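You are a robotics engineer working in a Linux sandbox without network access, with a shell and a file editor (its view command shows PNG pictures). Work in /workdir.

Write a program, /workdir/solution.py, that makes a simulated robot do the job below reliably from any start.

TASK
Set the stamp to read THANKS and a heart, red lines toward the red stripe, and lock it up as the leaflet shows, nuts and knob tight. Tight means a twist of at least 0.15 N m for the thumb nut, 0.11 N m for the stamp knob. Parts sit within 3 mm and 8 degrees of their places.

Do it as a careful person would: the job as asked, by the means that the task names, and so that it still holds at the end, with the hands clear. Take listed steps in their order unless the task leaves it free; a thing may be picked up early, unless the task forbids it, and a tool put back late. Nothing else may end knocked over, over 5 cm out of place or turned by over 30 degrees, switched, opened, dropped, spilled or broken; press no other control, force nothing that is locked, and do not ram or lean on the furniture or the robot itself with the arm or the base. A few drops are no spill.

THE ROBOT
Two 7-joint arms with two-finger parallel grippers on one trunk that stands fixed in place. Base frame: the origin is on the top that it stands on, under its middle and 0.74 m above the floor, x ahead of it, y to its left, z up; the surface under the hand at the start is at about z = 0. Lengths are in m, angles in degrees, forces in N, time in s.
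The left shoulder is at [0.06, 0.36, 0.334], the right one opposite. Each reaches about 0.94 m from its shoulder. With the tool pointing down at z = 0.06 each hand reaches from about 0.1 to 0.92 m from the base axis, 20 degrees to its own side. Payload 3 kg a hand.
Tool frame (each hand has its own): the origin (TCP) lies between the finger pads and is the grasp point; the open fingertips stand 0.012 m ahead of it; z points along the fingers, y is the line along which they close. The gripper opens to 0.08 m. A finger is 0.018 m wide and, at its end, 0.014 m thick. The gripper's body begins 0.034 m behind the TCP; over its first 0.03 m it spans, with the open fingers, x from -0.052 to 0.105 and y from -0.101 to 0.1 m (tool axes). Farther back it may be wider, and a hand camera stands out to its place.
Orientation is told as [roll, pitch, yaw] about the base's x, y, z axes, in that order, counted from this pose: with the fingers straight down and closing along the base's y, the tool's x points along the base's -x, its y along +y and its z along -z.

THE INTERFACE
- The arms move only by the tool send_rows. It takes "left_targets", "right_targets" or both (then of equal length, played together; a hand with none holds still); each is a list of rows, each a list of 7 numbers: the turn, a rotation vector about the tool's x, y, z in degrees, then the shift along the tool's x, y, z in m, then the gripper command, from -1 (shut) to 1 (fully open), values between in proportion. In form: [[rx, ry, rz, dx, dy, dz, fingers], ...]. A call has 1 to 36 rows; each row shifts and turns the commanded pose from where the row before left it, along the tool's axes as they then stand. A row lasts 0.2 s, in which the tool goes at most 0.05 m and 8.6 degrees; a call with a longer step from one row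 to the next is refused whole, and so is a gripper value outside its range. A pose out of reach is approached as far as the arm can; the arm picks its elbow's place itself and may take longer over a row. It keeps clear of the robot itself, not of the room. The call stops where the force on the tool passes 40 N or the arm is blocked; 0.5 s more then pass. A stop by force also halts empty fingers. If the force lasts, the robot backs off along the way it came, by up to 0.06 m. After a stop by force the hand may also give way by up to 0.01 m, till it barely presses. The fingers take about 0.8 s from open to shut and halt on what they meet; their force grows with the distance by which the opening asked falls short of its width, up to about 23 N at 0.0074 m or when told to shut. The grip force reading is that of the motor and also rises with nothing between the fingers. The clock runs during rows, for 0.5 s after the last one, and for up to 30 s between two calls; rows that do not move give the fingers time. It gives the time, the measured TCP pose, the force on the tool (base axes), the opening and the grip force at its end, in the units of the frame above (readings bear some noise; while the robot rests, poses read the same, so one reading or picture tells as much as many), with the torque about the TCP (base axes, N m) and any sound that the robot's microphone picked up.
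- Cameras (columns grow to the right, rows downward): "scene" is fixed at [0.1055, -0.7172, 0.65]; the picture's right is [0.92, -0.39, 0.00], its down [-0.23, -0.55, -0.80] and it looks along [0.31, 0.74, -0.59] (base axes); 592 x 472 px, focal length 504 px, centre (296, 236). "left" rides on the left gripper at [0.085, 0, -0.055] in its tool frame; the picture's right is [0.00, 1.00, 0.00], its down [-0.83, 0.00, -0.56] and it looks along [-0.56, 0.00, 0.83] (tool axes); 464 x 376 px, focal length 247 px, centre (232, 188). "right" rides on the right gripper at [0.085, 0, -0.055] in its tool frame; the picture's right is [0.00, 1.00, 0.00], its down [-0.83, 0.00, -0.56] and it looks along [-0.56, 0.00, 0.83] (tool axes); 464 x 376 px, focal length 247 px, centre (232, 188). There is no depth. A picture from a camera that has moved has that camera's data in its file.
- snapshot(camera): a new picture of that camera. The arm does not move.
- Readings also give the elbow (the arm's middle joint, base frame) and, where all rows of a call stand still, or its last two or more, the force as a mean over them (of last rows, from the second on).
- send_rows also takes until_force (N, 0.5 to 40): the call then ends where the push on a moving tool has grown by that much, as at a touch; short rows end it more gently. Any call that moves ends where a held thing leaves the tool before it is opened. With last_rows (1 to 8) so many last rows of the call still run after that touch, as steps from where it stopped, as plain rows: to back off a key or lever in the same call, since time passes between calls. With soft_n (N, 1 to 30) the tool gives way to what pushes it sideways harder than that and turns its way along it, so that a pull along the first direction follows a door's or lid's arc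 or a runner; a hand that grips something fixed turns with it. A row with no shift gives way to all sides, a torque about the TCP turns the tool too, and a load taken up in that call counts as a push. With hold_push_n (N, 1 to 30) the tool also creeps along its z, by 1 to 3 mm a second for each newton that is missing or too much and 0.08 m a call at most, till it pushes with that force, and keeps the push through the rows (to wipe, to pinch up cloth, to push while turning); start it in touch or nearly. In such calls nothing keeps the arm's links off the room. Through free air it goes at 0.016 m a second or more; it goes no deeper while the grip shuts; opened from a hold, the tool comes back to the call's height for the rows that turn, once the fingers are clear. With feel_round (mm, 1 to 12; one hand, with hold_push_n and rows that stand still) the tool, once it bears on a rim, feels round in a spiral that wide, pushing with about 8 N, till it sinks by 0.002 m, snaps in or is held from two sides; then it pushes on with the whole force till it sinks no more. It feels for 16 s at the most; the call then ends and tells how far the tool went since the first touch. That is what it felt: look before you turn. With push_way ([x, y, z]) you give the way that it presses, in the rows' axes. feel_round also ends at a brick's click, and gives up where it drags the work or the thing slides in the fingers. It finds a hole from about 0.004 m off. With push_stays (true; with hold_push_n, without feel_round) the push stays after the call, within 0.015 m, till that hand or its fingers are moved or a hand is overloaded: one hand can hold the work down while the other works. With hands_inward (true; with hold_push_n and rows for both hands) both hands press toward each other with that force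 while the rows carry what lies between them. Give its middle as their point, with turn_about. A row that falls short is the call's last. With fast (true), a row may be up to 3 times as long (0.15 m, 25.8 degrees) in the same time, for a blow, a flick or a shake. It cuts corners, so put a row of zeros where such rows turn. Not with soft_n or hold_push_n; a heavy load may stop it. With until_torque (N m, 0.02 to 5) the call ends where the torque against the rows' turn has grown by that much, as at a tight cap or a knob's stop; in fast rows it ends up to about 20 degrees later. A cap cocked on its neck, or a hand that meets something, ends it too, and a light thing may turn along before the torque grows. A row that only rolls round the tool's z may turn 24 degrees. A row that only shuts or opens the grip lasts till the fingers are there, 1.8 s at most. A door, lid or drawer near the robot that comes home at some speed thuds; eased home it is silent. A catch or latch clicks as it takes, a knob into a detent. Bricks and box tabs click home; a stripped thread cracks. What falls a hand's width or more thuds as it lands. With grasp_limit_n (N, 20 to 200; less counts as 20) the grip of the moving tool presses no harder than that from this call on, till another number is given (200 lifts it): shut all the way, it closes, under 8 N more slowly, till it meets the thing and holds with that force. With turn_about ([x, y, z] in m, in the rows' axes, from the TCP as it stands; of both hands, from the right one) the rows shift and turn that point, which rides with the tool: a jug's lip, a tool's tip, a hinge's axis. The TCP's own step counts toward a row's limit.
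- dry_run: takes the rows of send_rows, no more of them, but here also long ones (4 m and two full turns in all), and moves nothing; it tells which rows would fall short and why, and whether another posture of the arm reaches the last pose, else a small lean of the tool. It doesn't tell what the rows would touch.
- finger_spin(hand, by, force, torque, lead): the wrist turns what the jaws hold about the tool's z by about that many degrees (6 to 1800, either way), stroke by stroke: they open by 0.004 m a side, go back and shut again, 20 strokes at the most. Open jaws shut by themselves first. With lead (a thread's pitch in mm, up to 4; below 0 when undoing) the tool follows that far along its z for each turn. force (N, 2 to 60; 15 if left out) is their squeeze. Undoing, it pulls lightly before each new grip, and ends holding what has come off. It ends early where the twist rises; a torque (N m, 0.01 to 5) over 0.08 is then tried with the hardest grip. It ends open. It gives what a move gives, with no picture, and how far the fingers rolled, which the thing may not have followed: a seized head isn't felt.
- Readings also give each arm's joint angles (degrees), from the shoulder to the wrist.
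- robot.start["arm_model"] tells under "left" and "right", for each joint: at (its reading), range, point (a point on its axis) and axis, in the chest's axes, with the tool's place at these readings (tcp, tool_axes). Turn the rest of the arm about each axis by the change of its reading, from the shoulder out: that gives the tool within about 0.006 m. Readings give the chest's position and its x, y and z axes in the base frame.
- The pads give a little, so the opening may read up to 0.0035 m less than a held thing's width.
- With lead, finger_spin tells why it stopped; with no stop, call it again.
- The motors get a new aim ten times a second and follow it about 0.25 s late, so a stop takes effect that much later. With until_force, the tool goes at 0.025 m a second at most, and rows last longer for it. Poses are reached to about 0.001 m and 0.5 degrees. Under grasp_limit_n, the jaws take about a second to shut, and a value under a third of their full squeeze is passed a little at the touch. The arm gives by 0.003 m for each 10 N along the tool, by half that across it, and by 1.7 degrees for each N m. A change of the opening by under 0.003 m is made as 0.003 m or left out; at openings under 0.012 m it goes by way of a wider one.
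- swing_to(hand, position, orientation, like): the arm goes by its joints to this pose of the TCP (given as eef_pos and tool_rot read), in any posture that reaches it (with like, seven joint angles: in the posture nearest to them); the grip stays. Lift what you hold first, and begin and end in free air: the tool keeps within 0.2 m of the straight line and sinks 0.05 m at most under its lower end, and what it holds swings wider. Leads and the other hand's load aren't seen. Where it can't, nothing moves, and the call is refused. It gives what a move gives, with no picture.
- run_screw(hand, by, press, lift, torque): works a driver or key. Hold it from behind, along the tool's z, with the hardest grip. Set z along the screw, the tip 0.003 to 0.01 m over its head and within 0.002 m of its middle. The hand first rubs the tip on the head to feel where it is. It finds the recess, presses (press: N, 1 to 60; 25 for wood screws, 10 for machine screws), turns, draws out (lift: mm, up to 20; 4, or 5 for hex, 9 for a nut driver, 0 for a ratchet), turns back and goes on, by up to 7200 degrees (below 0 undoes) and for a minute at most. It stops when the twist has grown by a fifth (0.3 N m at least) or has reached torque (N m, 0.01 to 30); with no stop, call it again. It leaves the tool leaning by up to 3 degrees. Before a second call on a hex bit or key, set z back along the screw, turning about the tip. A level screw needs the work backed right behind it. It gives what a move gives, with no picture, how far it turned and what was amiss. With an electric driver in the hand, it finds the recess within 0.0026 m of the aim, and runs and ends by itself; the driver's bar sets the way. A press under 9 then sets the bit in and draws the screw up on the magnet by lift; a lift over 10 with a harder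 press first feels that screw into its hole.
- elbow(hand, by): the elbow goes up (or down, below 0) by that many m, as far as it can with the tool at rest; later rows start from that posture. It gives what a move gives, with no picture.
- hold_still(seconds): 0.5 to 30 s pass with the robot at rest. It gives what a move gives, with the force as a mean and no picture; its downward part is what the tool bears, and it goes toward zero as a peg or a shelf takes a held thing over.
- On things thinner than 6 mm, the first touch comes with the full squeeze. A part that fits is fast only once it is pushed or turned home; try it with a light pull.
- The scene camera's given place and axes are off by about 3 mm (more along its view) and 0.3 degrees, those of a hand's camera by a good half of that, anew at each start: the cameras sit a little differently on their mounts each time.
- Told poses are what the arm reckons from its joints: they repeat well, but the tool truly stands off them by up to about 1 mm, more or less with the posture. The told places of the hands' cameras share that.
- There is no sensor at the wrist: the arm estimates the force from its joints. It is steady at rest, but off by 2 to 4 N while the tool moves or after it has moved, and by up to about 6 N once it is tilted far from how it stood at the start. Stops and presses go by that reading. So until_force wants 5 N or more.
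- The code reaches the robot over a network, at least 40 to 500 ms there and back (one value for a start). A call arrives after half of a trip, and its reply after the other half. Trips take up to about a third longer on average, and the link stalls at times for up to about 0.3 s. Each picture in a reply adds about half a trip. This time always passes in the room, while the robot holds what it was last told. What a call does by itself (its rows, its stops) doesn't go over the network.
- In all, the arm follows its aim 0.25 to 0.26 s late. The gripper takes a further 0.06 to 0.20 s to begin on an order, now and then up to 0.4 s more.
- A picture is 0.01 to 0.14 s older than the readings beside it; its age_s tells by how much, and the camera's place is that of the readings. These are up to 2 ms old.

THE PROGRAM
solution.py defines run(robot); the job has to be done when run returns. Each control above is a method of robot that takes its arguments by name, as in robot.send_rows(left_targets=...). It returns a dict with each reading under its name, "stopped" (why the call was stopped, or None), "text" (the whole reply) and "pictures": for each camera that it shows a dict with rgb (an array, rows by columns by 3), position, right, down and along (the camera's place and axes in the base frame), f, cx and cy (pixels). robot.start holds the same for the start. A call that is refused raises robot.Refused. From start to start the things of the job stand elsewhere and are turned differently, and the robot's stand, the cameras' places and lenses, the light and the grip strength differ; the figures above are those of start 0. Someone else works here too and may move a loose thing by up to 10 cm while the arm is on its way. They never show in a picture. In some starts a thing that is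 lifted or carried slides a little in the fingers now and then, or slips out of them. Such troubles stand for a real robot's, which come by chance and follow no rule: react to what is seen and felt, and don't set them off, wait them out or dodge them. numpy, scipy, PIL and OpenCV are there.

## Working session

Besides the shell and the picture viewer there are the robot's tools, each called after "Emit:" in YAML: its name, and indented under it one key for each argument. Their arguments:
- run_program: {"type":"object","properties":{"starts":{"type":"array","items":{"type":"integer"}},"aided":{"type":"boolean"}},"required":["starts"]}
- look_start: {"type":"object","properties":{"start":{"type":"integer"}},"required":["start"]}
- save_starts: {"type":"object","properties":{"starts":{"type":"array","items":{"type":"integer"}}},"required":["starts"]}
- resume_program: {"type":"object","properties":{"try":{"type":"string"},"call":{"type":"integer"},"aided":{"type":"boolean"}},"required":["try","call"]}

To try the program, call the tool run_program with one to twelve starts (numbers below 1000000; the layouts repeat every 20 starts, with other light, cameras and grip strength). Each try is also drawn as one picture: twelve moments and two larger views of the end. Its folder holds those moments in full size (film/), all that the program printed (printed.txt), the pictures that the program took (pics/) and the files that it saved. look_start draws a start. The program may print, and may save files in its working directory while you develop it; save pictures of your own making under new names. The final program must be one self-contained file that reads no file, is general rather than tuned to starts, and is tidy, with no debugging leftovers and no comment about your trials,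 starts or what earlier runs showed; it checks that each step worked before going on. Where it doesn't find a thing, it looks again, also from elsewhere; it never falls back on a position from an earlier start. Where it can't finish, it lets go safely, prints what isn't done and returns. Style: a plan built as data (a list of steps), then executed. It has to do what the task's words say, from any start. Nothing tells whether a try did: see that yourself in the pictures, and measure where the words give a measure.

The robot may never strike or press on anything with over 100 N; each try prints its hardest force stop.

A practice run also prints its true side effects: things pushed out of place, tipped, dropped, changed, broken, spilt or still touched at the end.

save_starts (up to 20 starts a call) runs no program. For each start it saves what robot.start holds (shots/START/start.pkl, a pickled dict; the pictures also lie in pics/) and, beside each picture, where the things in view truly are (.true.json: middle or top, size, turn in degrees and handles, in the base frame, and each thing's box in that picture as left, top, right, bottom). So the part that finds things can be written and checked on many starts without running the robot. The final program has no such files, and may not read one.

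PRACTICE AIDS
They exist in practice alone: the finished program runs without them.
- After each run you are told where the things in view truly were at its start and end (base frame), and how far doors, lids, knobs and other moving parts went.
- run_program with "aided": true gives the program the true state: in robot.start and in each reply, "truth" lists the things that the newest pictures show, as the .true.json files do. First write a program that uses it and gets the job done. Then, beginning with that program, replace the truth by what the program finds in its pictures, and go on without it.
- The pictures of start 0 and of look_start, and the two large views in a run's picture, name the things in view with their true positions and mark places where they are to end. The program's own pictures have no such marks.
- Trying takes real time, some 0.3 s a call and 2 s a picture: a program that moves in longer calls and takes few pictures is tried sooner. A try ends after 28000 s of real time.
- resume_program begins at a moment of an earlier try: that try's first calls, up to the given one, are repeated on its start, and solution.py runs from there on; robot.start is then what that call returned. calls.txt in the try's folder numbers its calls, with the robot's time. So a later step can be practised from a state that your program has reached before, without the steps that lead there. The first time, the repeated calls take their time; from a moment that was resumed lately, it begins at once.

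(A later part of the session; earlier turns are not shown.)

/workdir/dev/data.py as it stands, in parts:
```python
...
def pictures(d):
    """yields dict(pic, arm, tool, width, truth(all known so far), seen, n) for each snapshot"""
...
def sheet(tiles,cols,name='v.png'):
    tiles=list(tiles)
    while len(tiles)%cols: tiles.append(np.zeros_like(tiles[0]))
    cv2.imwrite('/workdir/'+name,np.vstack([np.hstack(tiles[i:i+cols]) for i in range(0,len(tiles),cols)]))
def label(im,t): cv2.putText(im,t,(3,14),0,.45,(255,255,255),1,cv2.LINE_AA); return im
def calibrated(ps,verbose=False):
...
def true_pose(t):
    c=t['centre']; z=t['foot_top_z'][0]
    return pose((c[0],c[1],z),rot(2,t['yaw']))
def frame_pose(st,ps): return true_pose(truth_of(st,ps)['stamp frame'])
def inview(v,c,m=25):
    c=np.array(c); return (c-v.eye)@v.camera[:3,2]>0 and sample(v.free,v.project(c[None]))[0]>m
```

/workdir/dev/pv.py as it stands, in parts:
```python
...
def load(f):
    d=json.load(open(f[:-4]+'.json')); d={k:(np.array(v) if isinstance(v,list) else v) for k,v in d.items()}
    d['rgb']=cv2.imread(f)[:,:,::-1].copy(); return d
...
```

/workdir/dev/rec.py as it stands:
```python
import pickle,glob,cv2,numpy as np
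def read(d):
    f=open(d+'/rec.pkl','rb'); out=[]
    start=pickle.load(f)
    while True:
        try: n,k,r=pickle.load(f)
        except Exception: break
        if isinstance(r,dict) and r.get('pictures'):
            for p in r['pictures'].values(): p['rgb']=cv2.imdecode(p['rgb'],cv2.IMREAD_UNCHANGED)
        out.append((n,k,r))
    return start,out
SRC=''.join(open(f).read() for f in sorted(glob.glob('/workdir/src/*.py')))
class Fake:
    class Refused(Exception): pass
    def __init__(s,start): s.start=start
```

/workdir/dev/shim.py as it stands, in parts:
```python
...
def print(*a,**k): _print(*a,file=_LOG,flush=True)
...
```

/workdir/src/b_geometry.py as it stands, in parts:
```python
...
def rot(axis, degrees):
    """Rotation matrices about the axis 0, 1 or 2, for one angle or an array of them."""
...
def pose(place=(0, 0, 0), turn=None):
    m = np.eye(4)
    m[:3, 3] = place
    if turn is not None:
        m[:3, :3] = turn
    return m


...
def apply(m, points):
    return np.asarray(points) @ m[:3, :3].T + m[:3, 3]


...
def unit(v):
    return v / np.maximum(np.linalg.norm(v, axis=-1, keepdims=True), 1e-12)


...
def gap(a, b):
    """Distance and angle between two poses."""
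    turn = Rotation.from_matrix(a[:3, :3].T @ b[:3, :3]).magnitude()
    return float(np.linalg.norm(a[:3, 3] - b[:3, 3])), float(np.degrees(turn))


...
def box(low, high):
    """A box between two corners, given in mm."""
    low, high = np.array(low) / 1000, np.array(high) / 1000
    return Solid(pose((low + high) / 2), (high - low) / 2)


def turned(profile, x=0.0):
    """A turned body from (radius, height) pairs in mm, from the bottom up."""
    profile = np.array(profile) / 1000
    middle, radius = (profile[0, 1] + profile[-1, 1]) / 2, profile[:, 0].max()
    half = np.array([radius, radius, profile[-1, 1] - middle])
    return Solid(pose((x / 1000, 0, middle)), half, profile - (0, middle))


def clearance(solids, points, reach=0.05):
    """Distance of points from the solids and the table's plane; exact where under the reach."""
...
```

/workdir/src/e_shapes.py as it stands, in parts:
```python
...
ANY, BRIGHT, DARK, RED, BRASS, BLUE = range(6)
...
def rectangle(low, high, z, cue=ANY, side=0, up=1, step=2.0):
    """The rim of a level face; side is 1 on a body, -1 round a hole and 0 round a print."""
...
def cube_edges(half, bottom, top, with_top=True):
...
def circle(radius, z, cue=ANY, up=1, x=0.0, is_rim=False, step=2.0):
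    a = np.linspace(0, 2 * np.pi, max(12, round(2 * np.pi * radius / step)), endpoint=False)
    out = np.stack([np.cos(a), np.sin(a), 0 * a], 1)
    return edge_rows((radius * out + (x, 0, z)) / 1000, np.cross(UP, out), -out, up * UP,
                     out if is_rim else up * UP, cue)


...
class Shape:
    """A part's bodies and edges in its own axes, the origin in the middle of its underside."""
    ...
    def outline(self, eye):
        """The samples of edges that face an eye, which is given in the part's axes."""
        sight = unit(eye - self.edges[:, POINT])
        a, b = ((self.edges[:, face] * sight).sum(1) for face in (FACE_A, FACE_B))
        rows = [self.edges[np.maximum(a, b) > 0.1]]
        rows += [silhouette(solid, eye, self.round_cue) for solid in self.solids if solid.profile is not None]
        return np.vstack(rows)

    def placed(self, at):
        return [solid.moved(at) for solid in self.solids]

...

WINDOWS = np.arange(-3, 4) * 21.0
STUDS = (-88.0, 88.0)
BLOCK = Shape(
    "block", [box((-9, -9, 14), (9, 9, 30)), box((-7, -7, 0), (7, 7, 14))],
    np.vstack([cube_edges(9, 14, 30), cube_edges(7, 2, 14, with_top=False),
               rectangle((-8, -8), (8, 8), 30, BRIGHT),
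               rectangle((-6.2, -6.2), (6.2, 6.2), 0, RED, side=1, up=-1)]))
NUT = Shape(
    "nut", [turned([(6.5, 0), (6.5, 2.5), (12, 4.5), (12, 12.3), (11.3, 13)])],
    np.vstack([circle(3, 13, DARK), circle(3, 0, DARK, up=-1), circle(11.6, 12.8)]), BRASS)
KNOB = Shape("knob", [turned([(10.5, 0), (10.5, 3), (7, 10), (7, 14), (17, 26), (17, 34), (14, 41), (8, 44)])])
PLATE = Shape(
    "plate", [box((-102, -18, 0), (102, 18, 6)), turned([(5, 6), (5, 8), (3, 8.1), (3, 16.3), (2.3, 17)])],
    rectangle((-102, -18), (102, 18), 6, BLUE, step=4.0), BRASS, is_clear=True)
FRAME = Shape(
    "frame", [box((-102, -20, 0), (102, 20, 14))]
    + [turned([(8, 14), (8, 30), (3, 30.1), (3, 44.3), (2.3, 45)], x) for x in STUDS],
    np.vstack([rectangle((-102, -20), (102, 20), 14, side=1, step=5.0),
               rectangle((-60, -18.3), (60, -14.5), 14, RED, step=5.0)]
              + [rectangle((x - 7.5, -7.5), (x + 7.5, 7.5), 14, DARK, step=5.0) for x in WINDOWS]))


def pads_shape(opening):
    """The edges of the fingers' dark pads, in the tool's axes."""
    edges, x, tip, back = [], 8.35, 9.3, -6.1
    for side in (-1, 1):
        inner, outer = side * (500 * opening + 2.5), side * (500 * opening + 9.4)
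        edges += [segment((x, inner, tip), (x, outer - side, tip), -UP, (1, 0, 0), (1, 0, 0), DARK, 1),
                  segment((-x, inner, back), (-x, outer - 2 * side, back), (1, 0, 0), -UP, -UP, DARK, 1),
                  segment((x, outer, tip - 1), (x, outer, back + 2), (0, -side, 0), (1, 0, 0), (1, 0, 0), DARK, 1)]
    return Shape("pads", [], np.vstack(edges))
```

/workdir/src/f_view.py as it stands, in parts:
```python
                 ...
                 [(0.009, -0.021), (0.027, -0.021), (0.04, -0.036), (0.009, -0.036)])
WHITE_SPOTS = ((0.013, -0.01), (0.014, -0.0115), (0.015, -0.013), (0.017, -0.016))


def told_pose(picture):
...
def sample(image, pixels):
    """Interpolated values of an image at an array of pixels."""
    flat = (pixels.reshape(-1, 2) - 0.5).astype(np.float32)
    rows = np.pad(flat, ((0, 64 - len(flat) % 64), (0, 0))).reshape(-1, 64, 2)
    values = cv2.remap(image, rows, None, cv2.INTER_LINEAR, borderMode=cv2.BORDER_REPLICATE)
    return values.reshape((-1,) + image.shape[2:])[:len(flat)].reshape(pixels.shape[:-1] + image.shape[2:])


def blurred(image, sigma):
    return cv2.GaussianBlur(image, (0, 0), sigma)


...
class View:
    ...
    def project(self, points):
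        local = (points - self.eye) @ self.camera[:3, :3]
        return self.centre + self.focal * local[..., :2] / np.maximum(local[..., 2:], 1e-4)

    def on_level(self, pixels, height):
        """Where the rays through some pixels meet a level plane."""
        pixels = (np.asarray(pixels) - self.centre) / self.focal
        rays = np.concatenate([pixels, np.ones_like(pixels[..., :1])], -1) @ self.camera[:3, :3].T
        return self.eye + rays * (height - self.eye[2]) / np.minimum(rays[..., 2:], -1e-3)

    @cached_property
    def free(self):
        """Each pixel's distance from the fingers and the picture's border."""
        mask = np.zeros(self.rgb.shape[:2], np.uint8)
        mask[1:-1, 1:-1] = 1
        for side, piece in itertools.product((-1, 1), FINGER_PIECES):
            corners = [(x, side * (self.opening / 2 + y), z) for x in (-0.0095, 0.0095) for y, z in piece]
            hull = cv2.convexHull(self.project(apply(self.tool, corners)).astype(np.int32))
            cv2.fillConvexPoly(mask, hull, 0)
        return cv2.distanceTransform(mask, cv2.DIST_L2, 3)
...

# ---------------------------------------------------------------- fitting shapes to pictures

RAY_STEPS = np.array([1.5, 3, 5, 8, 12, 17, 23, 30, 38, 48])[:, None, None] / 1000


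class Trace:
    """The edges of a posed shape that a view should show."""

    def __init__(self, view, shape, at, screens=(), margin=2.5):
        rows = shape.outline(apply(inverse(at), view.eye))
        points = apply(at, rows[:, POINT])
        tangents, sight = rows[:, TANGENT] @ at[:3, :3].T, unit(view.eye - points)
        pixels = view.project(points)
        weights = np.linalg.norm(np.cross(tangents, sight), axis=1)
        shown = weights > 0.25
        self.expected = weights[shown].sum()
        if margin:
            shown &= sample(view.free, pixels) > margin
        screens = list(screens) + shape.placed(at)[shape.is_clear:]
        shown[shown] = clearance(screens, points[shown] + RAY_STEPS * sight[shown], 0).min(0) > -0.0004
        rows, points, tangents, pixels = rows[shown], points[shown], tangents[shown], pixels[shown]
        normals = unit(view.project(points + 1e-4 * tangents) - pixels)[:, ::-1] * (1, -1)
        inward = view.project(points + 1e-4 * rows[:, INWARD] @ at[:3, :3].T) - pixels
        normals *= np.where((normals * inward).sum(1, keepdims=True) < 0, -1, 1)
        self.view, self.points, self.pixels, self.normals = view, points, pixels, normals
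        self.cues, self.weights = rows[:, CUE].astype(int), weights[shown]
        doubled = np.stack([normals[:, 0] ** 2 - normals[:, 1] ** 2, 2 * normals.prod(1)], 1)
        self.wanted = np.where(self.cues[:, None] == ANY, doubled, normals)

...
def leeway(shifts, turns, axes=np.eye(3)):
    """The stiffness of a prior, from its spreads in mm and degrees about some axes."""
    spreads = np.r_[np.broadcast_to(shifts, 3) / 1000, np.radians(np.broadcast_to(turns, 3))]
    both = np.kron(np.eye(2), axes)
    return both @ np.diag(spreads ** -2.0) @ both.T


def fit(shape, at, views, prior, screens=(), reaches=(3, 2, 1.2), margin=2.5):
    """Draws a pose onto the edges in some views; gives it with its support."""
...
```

View /workdir/v.png

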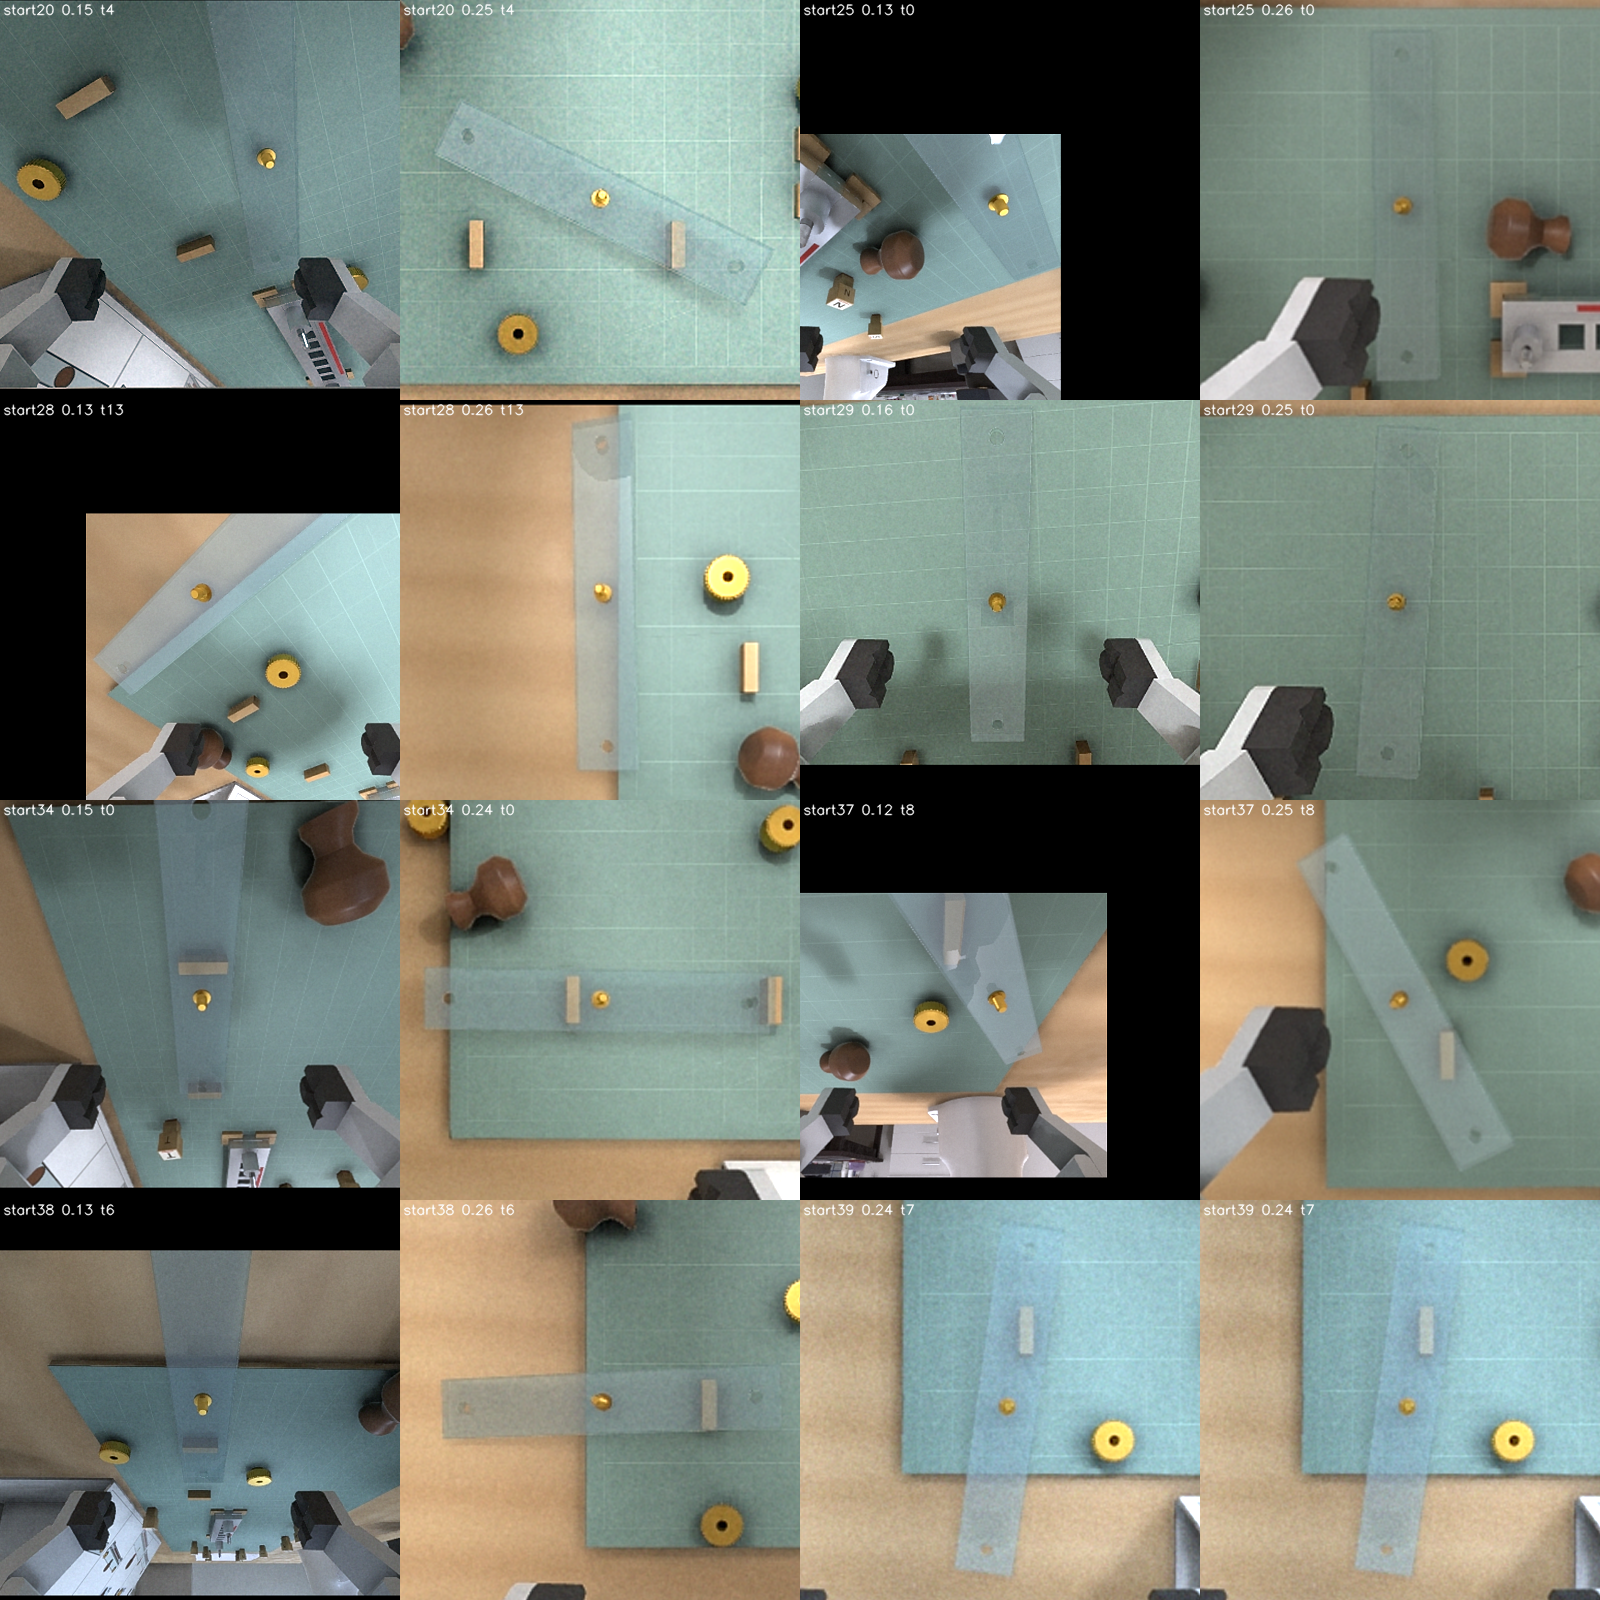

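```bash
cd /workdir; python3 - <<'E'
p='src/e_shapes.py'; s=open(p).read()
a=s.index('WINDOWS = '); b=s.index('def pads_shape')
s=s[:a]+'''WINDOWS = np.arange(-3, 4) * 21.0
STUDS = (-88.0, 88.0)
BLOCK = Shape(
    "block", [box((-9, -9, 14), (9, 9, 30)), box((-7, -7, 0), (7, 7, 14))],
    np.vstack([cube_edges(8.85, 14, 30), cube_edges(7, 2, 14, with_top=False),
               rectangle((-8.2, -8.2), (8.2, 8.2), 30, BRIGHT),
               rectangle((-6.2, -6.2), (6.2, 6.2), 0, RED, side=1, up=-1)]))
NUT = Shape(
    "nut", [turned([(7, 0), (7, 3), (11.8, 5), (11.8, 12.3), (11.2, 13)])],
    np.vstack([circle(3, 13, DARK), circle(3, 0, DARK, up=-1), circle(11.4, 12.8)]), BRASS)
KNOB = Shape(
    "knob", [turned([(11, 0), (11, 3), (7.7, 10), (7.4, 15), (16.7, 26), (17.2, 35), (13.8, 41), (8, 44)])],
    circle(3, 0, DARK, up=-1))
PLATE = Shape(
    "plate", [box((-102, -18, 0), (102, 18, 6)), turned([(5, 6), (5, 8), (3, 8.1), (3, 16.3), (2.3, 17)])],
    np.vstack([rectangle((-102, -18), (102, 18), z, BLUE, side=1, up=up, step=4.0) for z, up in ((0, -1), (6, 1))]),
    BRASS, is_clear=True)
FRAME = Shape(
    "frame", [box((-102, -20, 0), (102, 20, 14))]
    + [turned([(8, 14), (8, 30), (3, 30.1), (3, 44.2), (2.3, 44.9)], x) for x in STUDS],
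    np.vstack([rectangle((-102, -20), (102, 20), 14, side=1, step=5.0),
               rectangle((-60, -18.4), (60, -14.6), 14, RED, step=5.0)]
              + [rectangle((x - 7.25, -7.25), (x + 7.25, 7.25), 14, DARK, step=5.0) for x in WINDOWS]))


'''+s[b:]
s=s.replace("rows = [self.edges[np.maximum(a, b) > 0.1]]","rows = [self.edges[a * b < 0 if self.is_clear else np.maximum(a, b) > 0.1]]")
s=s.replace("edges, x, tip, back = [], 8.35, 9.3, -6.1","edges, x, tip, back = [], 8.35, 9.3, -6.1")
open(p,'w').write(s)
E
cat > dev/t_label0.py <<'E'
from data import *
import pickle
acc={}
g=(np.arange(144)+.5)/8-9
grid=np.stack([*np.meshgrid(g,-g),np.full((144,144),30.)],-1)/1000
for d in sorted(glob.glob('/workdir/runs/016_start*')):
    st,ps=pictures(d); calibrated(ps)
    for P in ps:
        v=P['view']
        for t in P['seen']:
            if 'block' not in t['name'] or t['tilt']: continue
            c=np.array(t['centre'])
            if np.linalg.norm(v.eye-c)>.17 or not inview(v,c,30) or unit(v.eye-c)[2]<.6: continue
            at,s=fit(BLOCK,true_pose(t),[v],leeway((3,3,.5),(1,1,5)))
            if s<.7: continue
            im=sample(v.rgb,v.project(apply(at,grid))); im/=np.percentile(im[20:-20,20:-20].reshape(-1,3),80,axis=0)
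            acc.setdefault(t['name'],[]).append(im)
M={k:np.mean(v,0) for k,v in acc.items()}
pickle.dump(M,open('/workdir/dev/labels.pkl','wb'))
tiles=[]
for k in sorted(M):
    im=cv2.resize(np.clip(M[k]*230,0,255).astype(np.uint8)[:,:,::-1],(432,432),interpolation=cv2.INTER_CUBIC)
    for i in range(-8,9,2):
        p=int(216+i*24); im[p,::4]=(255,120,0); im[::4,p]=(255,120,0)
    tiles.append(label(im,f'{k} {len(acc[k])}'))
sheet(tiles,3)
E
cd dev; python3 t_label0.py
```

```text
(no output)
```

View /workdir/v.png

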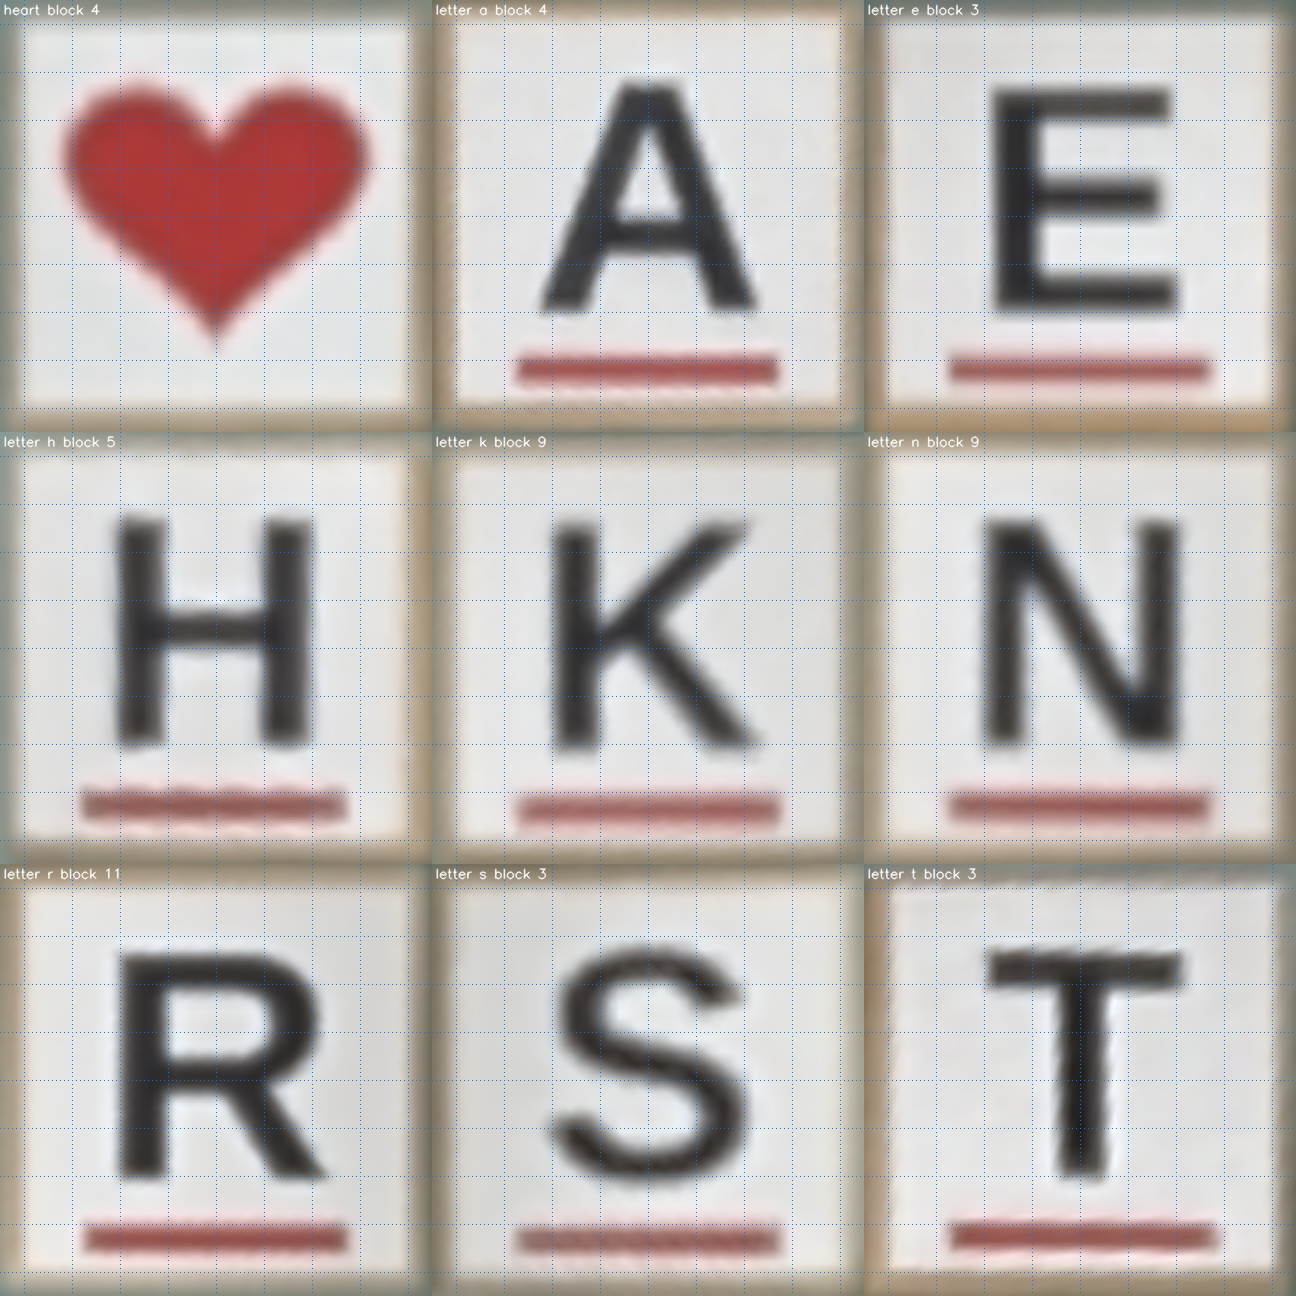

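```bash
cd /workdir; cat > dev/t_fix.py <<'E'
from data import *
def rect(v,F,x0,x1,y0,y1,z,k):
    X,Y=np.meshgrid(np.arange(x0,x1,1/k)+.5/k,np.arange(y1,y0,-1/k)-.5/k)
    im=sample(v.rgb,v.project(apply(F,np.stack([X,Y,0*X+z],-1)/1000)))
    im=np.clip(im*(225/np.percentile(im,99)),0,255).astype(np.uint8)[:,:,::-1].copy()
    for x in range(int(np.ceil(x0/10))*10,x1,10):
        im[::5,int((x-x0)*k)]=(255,0,0)
        if x%20==0: cv2.putText(im,str(x),(int((x-x0)*k),10),0,.35,(0,0,255))
    for y in range(int(np.ceil((y0+1)/10))*10,y1,10):
        im[int((y1-y)*k),::5]=(255,0,0); cv2.putText(im,str(y),(0,int((y1-y)*k)),0,.35,(0,0,255))
    return im
tiles=[]
for s in (20,25,29):
    st,ps=pictures(f'/workdir/runs/016_start{s}'); calibrated(ps); F=frame_pose(st,ps)
    for c,z in(((95,0),10),((185,45),10),((305,45),10),((200,150),-6)):
        p=apply(F,np.array([*c,0])/1000)
        V=[P['view'] for P in ps if inview(P['view'],p,35)]
        v=max(V,key=lambda v:unit(v.eye-p)[2]-np.linalg.norm(v.eye-p)*.3)
        tiles.append(rect(v,F,c[0]-40,c[0]+40,c[1]-40,c[1]+40,z,4.5))
sheet(tiles,4)
E
cd dev; python3 t_fix.py
```

```text
(no output)
```

View /workdir/v.png

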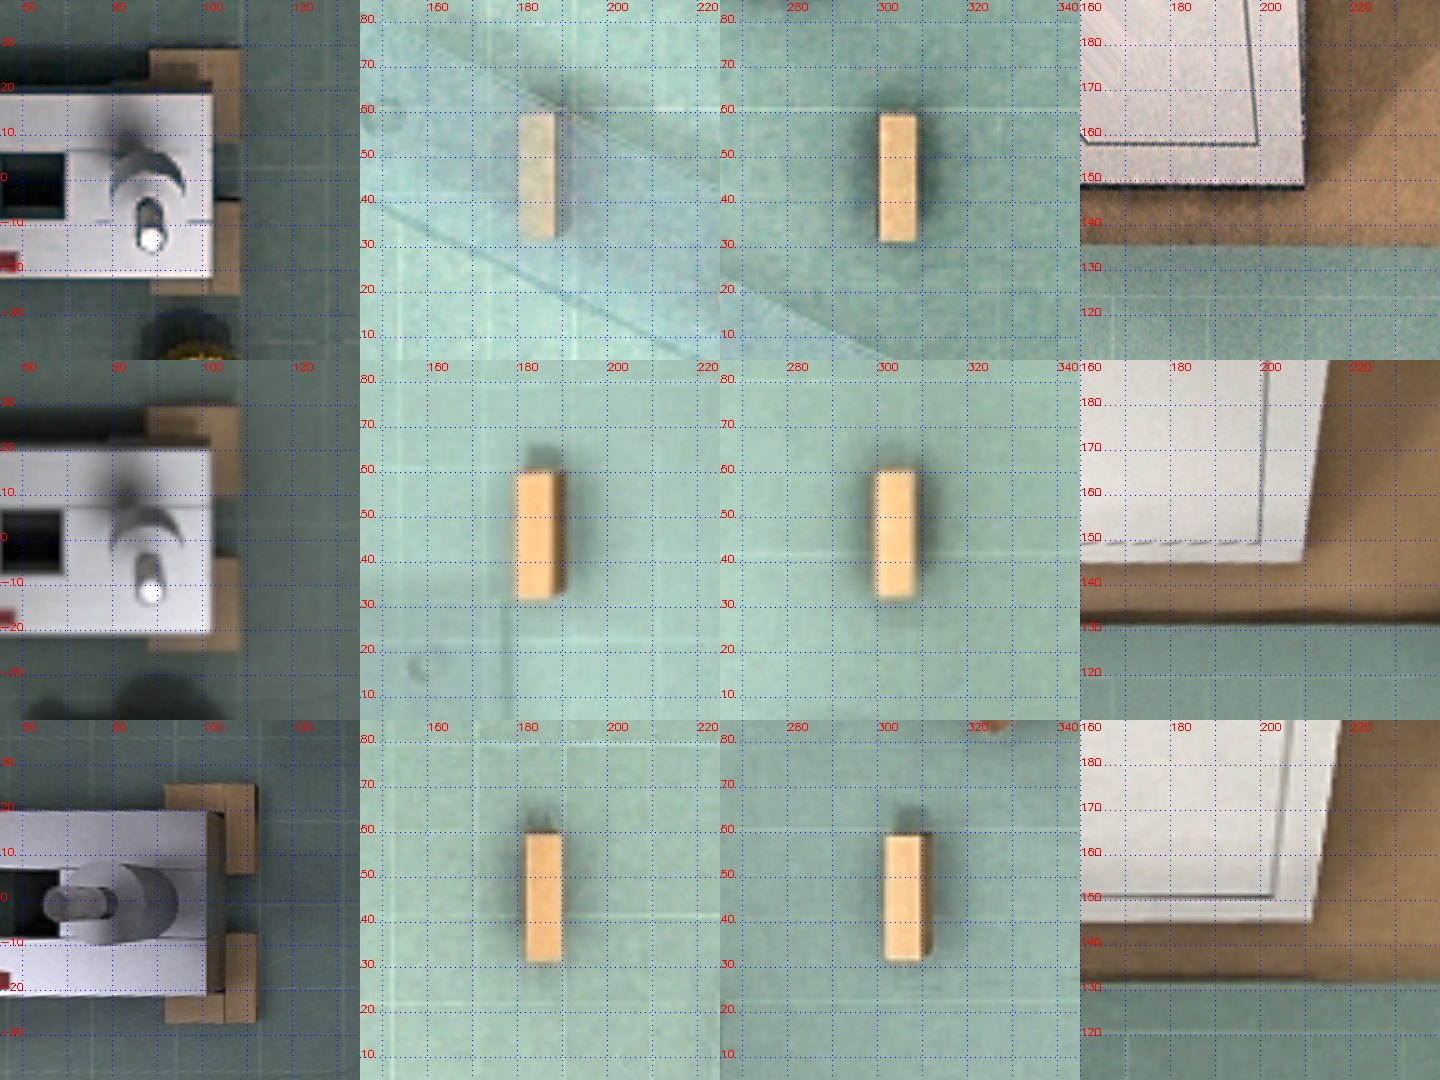

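```bash
cd /workdir
cat > src/g_labels.py <<'E'


# ---------------------------------------------------------------- reading labels

HEART = "heart"
HEART_HALF = [(0, 3), (1.5, 4.9), (3.3, 5.4), (5.4, 4.7), (6.4, 2.6), (5.4, 0.1), (0, -5.2)]
RED_LINE = [(-4.9, -6.5), (4.9, -6.5)]
STROKES = {
    "T": [[(-3.3, 4.6), (3.3, 4.6)], [(0, 4.6), (0, -3.3)]],
    "H": [[(-3.1, 4.7), (-3.1, -3.3)], [(3, 4.7), (3, -3.3)], [(-3, 0.8), (3, 0.8)]],
    "A": [[(-3.4, -3.3), (-0.3, 4.7), (0.4, 4.7), (3.4, -3.3)], [(-2, -0.8), (2, -0.8)]],
    "N": [[(-3.1, -3.3), (-3.1, 4.7), (-2.4, 4.6), (2.5, -3.3), (3.2, -3.3), (3.2, 4.7)]],
    "K": [[(-3, 4.7), (-3, -3.4)], [(-2.6, 0), (2.8, 4.8)], [(-0.6, 1), (3, -3.5)]],
    "S": [[(2.9, 3.5), (1.7, 4.6), (0, 4.9), (-2, 4.4), (-2.8, 3), (-2, 1.5), (2, 0), (3.1, -1.4),
           (2.3, -3), (0, -3.5), (-2.2, -3), (-3.2, -2)]],
    "E": [[(2.8, 4.6), (-2.8, 4.6), (-2.8, -3.2), (3.1, -3.2)], [(-2.8, 0.8), (2.4, 0.8)]],
    "R": [[(-3, -3.3), (-3, 4.6), (1.6, 4.6), (3.1, 3.6), (3.2, 1.9), (1.6, 0.2), (-3, 0.2)],
          [(0.9, 0), (3.2, -3.4)]]}


def drawn_label(glyph):
    """The middle 15 mm of a label, at 2 pixels a mm."""
    image, red, ink = np.ones((120, 120, 3), np.float32), (0.75, 0.25, 0.25), (0.2, 0.2, 0.2)

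    def pixels(lines):
        return [np.int32(np.array(line) * (8, -8) + 60) for line in lines]

    if glyph == HEART:
        cv2.fillPoly(image, pixels([HEART_HALF, np.array(HEART_HALF) * (-1, 1)]), red)
    else:
        cv2.polylines(image, pixels(STROKES[glyph]), False, ink, 13)
        cv2.polylines(image, pixels([RED_LINE]), False, red, 9)
    return cv2.resize(image, (30, 30), interpolation=cv2.INTER_AREA)


LABELS = {glyph: drawn_label(glyph) for glyph in [*STROKES, HEART]}


def read_label(view, at, screens):
    """A block's glyph, its pose turned to suit the reading, and how sure that is; or None."""
    steps = (np.arange(36) - 17.5) / 2000
    points = apply(at, np.stack([*np.meshgrid(steps, -steps), np.full((36, 36), 0.03)], -1))
    sight = view.eye - points[18, 18]
    facing = unit(sight) @ at[:3, 2]
    if facing < 0.4 or not view.shows(points[3::14, 3::14].reshape(-1, 3), screens).all():
        return None
    sharpness = view.focal / np.linalg.norm(sight) / 1000 * np.sqrt(facing)
    patch = sample(view.rgb, view.project(points))
    patch /= np.percentile(patch.reshape(-1, 3), 85, axis=0).astype(np.float32)
    ranked = []
    for (glyph, label), quarters in itertools.product(LABELS.items(), range(4)):
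        label = np.ascontiguousarray(np.rot90(blurred(label, 1.6 / sharpness), quarters))
        ranked.append((cv2.matchTemplate(patch, label, cv2.TM_CCOEFF_NORMED).max(), glyph, quarters))
    ranked.sort(reverse=True)
    (likeness, glyph, quarters), runner_up = ranked[0], ranked[1][0]
    if likeness < 0.55:
        return None
    return glyph, at @ pose(turn=rot(2, 90 * quarters)), float((1 - runner_up) / (1.02 - likeness))
E
python3 - <<'E'
p='/workdir/src/f_view.py'; s=open(p).read()
s=s.replace('''WHITE_SPOTS = ((0.013, -0.01), (0.014, -0.0115), (0.015, -0.013), (0.017, -0.016))
''','''WHITE_SPOTS = ((0.013, -0.01), (0.014, -0.0115), (0.015, -0.013), (0.017, -0.016))
RAY_STEPS = np.array([1.5, 3, 5, 8, 12, 17, 23, 30, 38, 48])[:, None, None] / 1000
''')
s=s.replace('''RAY_STEPS = np.array([1.5, 3, 5, 8, 12, 17, 23, 30, 38, 48])[:, None, None] / 1000


class Trace''','''class Trace''')
s=s.replace('''# ---------------------------------------------------------------- fitting shapes to pictures

class''','''# ---------------------------------------------------------------- fitting shapes to pictures

class''')
s=s.replace('''    @cached_property
    def free(self):''','''    def shows(self, points, screens=(), margin=2.5):
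        """Which points lie in the picture, hidden by neither the fingers nor the given solids."""
        shown = sample(self.free, self.project(points)) >= margin
        rays = points[shown] + RAY_STEPS * unit(self.eye - points[shown])
        shown[shown] = clearance(screens, rays, 0).min(0) > -0.0004
        return shown

    @cached_property
    def free(self):''')
s=s.replace('''        if margin:
            shown &= sample(view.free, pixels) > margin
        screens = list(screens) + shape.placed(at)[shape.is_clear:]
        shown[shown] = clearance(screens, points[shown] + RAY_STEPS * sight[shown], 0).min(0) > -0.0004
''','''        shown &= view.shows(points, [*screens, *shape.placed(at)[shape.is_clear:]], margin)
''')
open(p,'w').write(s)
E
cat > dev/t_label.py <<'E'
from data import *
rows=[]
for d in sorted(glob.glob('/workdir/runs/016_start*')):
    st,ps=pictures(d); calibrated(ps)
    for P in ps:
        v=P['view']
        for t in P['seen']:
            if 'block' not in t['name'] or t['tilt']: continue
            c=np.array(t['centre'])
            if not inview(v,c,12) or np.linalg.norm(v.eye-c)>.4: continue
            at,s=fit(BLOCK,true_pose(t),[v],leeway((3,3,.5),(1,1,5)))
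            r=read_label(v,at@pose(turn=rot(2,90)),[])
            g=t['name'].split()[-2].upper().replace('HEART','heart')
            dist=np.linalg.norm(v.eye-c); el=unit(v.eye-c)[2]
            if r is None: rows.append((dist,el,s,-1,0)); continue
            ok=r[0]==g and gap(r[1],true_pose(t))[1]<20
            rows.append((dist,el,s,ok,r[2]))
            if not ok: print(d[-7:],P['n'],g,r[0],round(gap(r[1],true_pose(t))[1]),'d%.2f el%.2f s%.2f sure%.2f'%(dist,el,s,r[2]))
R=np.array(rows,float)
for lo,hi in((0,.17),(.17,.25),(.25,.3),(.3,.4)):
    m=(R[:,0]>lo)&(R[:,0]<=hi)&(R[:,1]>.5); ok=m&(R[:,3]==1)
    print(lo,hi,m.sum(),ok.sum(),'sure',np.percentile(R[ok,4],(0,5,25,50)).round(2),'support',np.percentile(R[m,2],(0,5,25,50)).round(2))
E
cd dev; python3 t_label.py
```

```text
start39 28 H H 179 d0.31 el0.77 s0.59 sure0.97
0 0.17 58 52 sure [0.94 1.31 1.6  2.35] support [0.46 0.75 0.82 0.84]
0.17 0.25 75 68 sure [1.12 1.18 1.47 2.05] support [0.53 0.75 0.84 0.88]
0.25 0.3 149 139 sure [1.11 1.16 1.4  1.78] support [0.71 0.75 0.8  0.82]
0.3 0.4 62 39 sure [1.18 1.27 1.4  1.49] support [0.59 0.74 0.78 0.79]
```

```bash
cd /workdir/dev; cat > t_label2.py <<'E'
from data import *
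import pickle
M=pickle.load(open('labels.pkl','rb'))
tiles=[]
for k in sorted(M):
    g=k.split()[-2].upper().replace('HEART','heart')
    patch=cv2.resize(M[k].astype(np.float32),(36,36),interpolation=cv2.INTER_AREA)
    r=sorted([(round(float(cv2.matchTemplate(patch,np.ascontiguousarray(np.rot90(blurred(l,.7),q)),cv2.TM_CCOEFF_NORMED).max()),2),n,q) for n,l in LABELS.items() for q in range(4)],reverse=True)
    print(g,r[:3])
    a=np.hstack([patch[3:-3,3:-3],blurred(LABELS[g],.7)])
    tiles.append(cv2.resize(np.clip(a*230,0,255).astype(np.uint8)[:,:,::-1],(360,180),interpolation=cv2.INTER_NEAREST))
sheet(tiles,3)
E
python3 t_label2.py
```

```text
heart [(0.99, 'heart', 0), (0.64, 'heart', 1), (0.63, 'heart', 3)]
A [(0.96, 'A', 0), (0.63, 'R', 0), (0.58, 'K', 0)]
E [(0.95, 'E', 0), (0.74, 'S', 0), (0.72, 'R', 0)]
H [(0.97, 'H', 0), (0.9, 'H', 2), (0.83, 'N', 0)]
K [(0.95, 'K', 0), (0.73, 'R', 0), (0.73, 'N', 0)]
N [(0.97, 'N', 0), (0.9, 'N', 2), (0.8, 'H', 0)]
R [(0.96, 'R', 0), (0.78, 'H', 0), (0.76, 'N', 0)]
S [(0.94, 'S', 0), (0.84, 'S', 2), (0.78, 'E', 0)]
T [(0.95, 'T', 0), (0.56, 'T', 2), (0.55, 'H', 3)]
```

View /workdir/v.png

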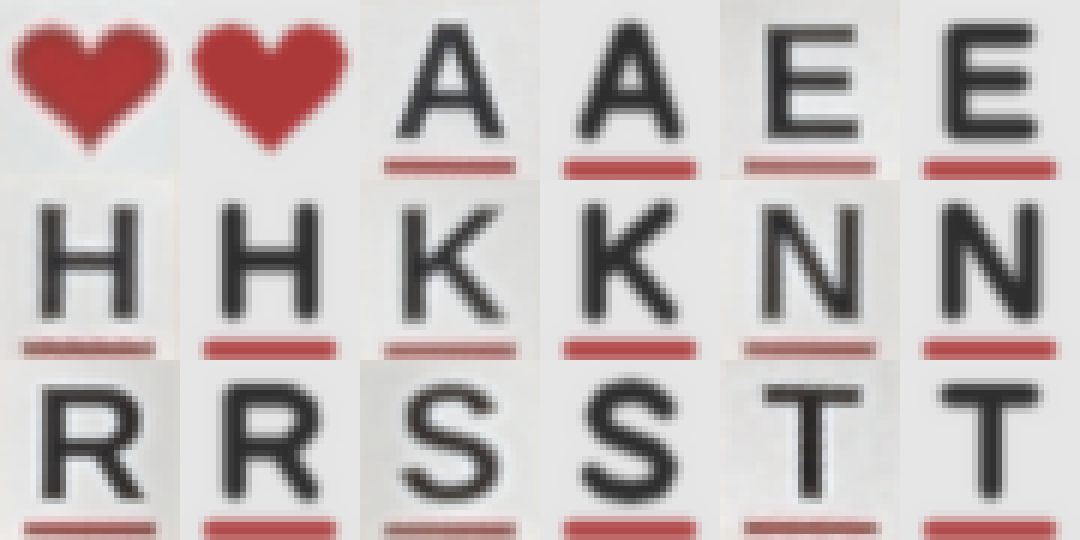

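```bash
cd /workdir/dev; cat > t_label3.py <<'E'
from data import *
import pickle,os
if not os.path.exists('patches.pkl'):
  rows=[]
  steps = (np.arange(36) - 17.5) / 2000
  for d in sorted(glob.glob('/workdir/runs/016_start*')):
    st,ps=pictures(d); calibrated(ps)
    for P in ps:
        v=P['view']
        for t in P['seen']:
            if 'block' not in t['name'] or t['tilt']: continue
            c=np.array(t['centre'])
            if not inview(v,c,12) or np.linalg.norm(v.eye-c)>.4: continue
            at,s=fit(BLOCK,true_pose(t),[v],leeway((3,3,.5),(1,1,5)))
            points = apply(at, np.stack([*np.meshgrid(steps, -steps), np.full((36, 36), 0.03)], -1))
            sight = v.eye - points[18, 18]; facing = unit(sight) @ at[:3, 2]
            if facing<.4 or s<.6 or not v.shows(points[3::14, 3::14].reshape(-1, 3)).all(): continue
            patch=sample(v.rgb,v.project(points)); patch /= np.percentile(patch.reshape(-1, 3), 85, axis=0).astype(np.float32)
            rows.append((t['name'].split()[-2].upper().replace('HEART','heart'),patch,v.focal / np.linalg.norm(sight) / 1000 * np.sqrt(facing)))
  pickle.dump(rows,open('patches.pkl','wb'))
rows=pickle.load(open('patches.pkl','rb'))
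src=open('/workdir/src/g_labels.py').read()
for th,k,b in [((13,9),0,1.6),((11,7),0,1.6),((11,7),0,1.2),((11,7),2,1.6),((11,7),2,1.2),((11,7),3,1.2),((11,7),2,.9),((9,5),2,1.2)]:
    exec(src.replace('ink, 13',f'ink, {th[0]}').replace('red, 9',f'red, {th[1]}'))
    def feat(im): return np.dstack([im[...,1],k*blurred(im[...,0]-im[...,1],1.5)]).astype(np.float32)
    out=[]
    for g,p,sh in rows:
        f=feat(p)
        r={(n,q):cv2.matchTemplate(f,np.ascontiguousarray(np.rot90(feat(blurred(l,b/sh)),q)),cv2.TM_CCOEFF_NORMED).max() for n,l in LABELS.items() for q in range(4)}
        t=r.pop((g,0)); u=max(r.values()); out.append((sh,t,t-u))
    o=np.array(out); m=o[:,0]>1.1
    print(th,k,b,'far',np.percentile(o[~m,1],(0,5,50)).round(2),np.percentile(o[~m,2],(0,1,5,50)).round(3),'near',np.percentile(o[m,1],(0,5,50)).round(2),np.percentile(o[m,2],(0,5,50)).round(3))
E
python3 t_label3.py
```

```text
(13, 9) 0 1.6 far [0.77 0.81 0.89] [0.036 0.054 0.064 0.124] near [0.85 0.87 0.91] [0.021 0.071 0.166]
(11, 7) 0 1.6 far [0.79 0.82 0.9 ] [0.035 0.052 0.062 0.133] near [0.87 0.88 0.93] [0.025 0.069 0.178]
(11, 7) 0 1.2 far [0.86 0.89 0.94] [0.037 0.052 0.062 0.162] near [0.86 0.91 0.94] [0.042 0.072 0.192]
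(11, 7) 2 1.6 far [0.75 0.78 0.86] [0.054 0.057 0.064 0.113] near [0.81 0.84 0.9 ] [0.072 0.091 0.146]
(11, 7) 2 1.2 far [0.8  0.84 0.89] [0.07  0.075 0.083 0.137] near [0.83 0.87 0.92] [0.084 0.103 0.16 ]
(11, 7) 3 1.2 far [0.76 0.81 0.87] [0.053 0.057 0.064 0.113] near [0.81 0.85 0.9 ] [0.065 0.082 0.132]
(11, 7) 2 0.9 far [0.83 0.87 0.91] [0.082 0.09  0.096 0.149] near [0.82 0.88 0.92] [0.091 0.109 0.168]
(9, 5) 2 1.2 far [0.82 0.86 0.9 ] [0.081 0.086 0.093 0.141] near [0.84 0.88 0.92] [0.097 0.113 0.171]
```

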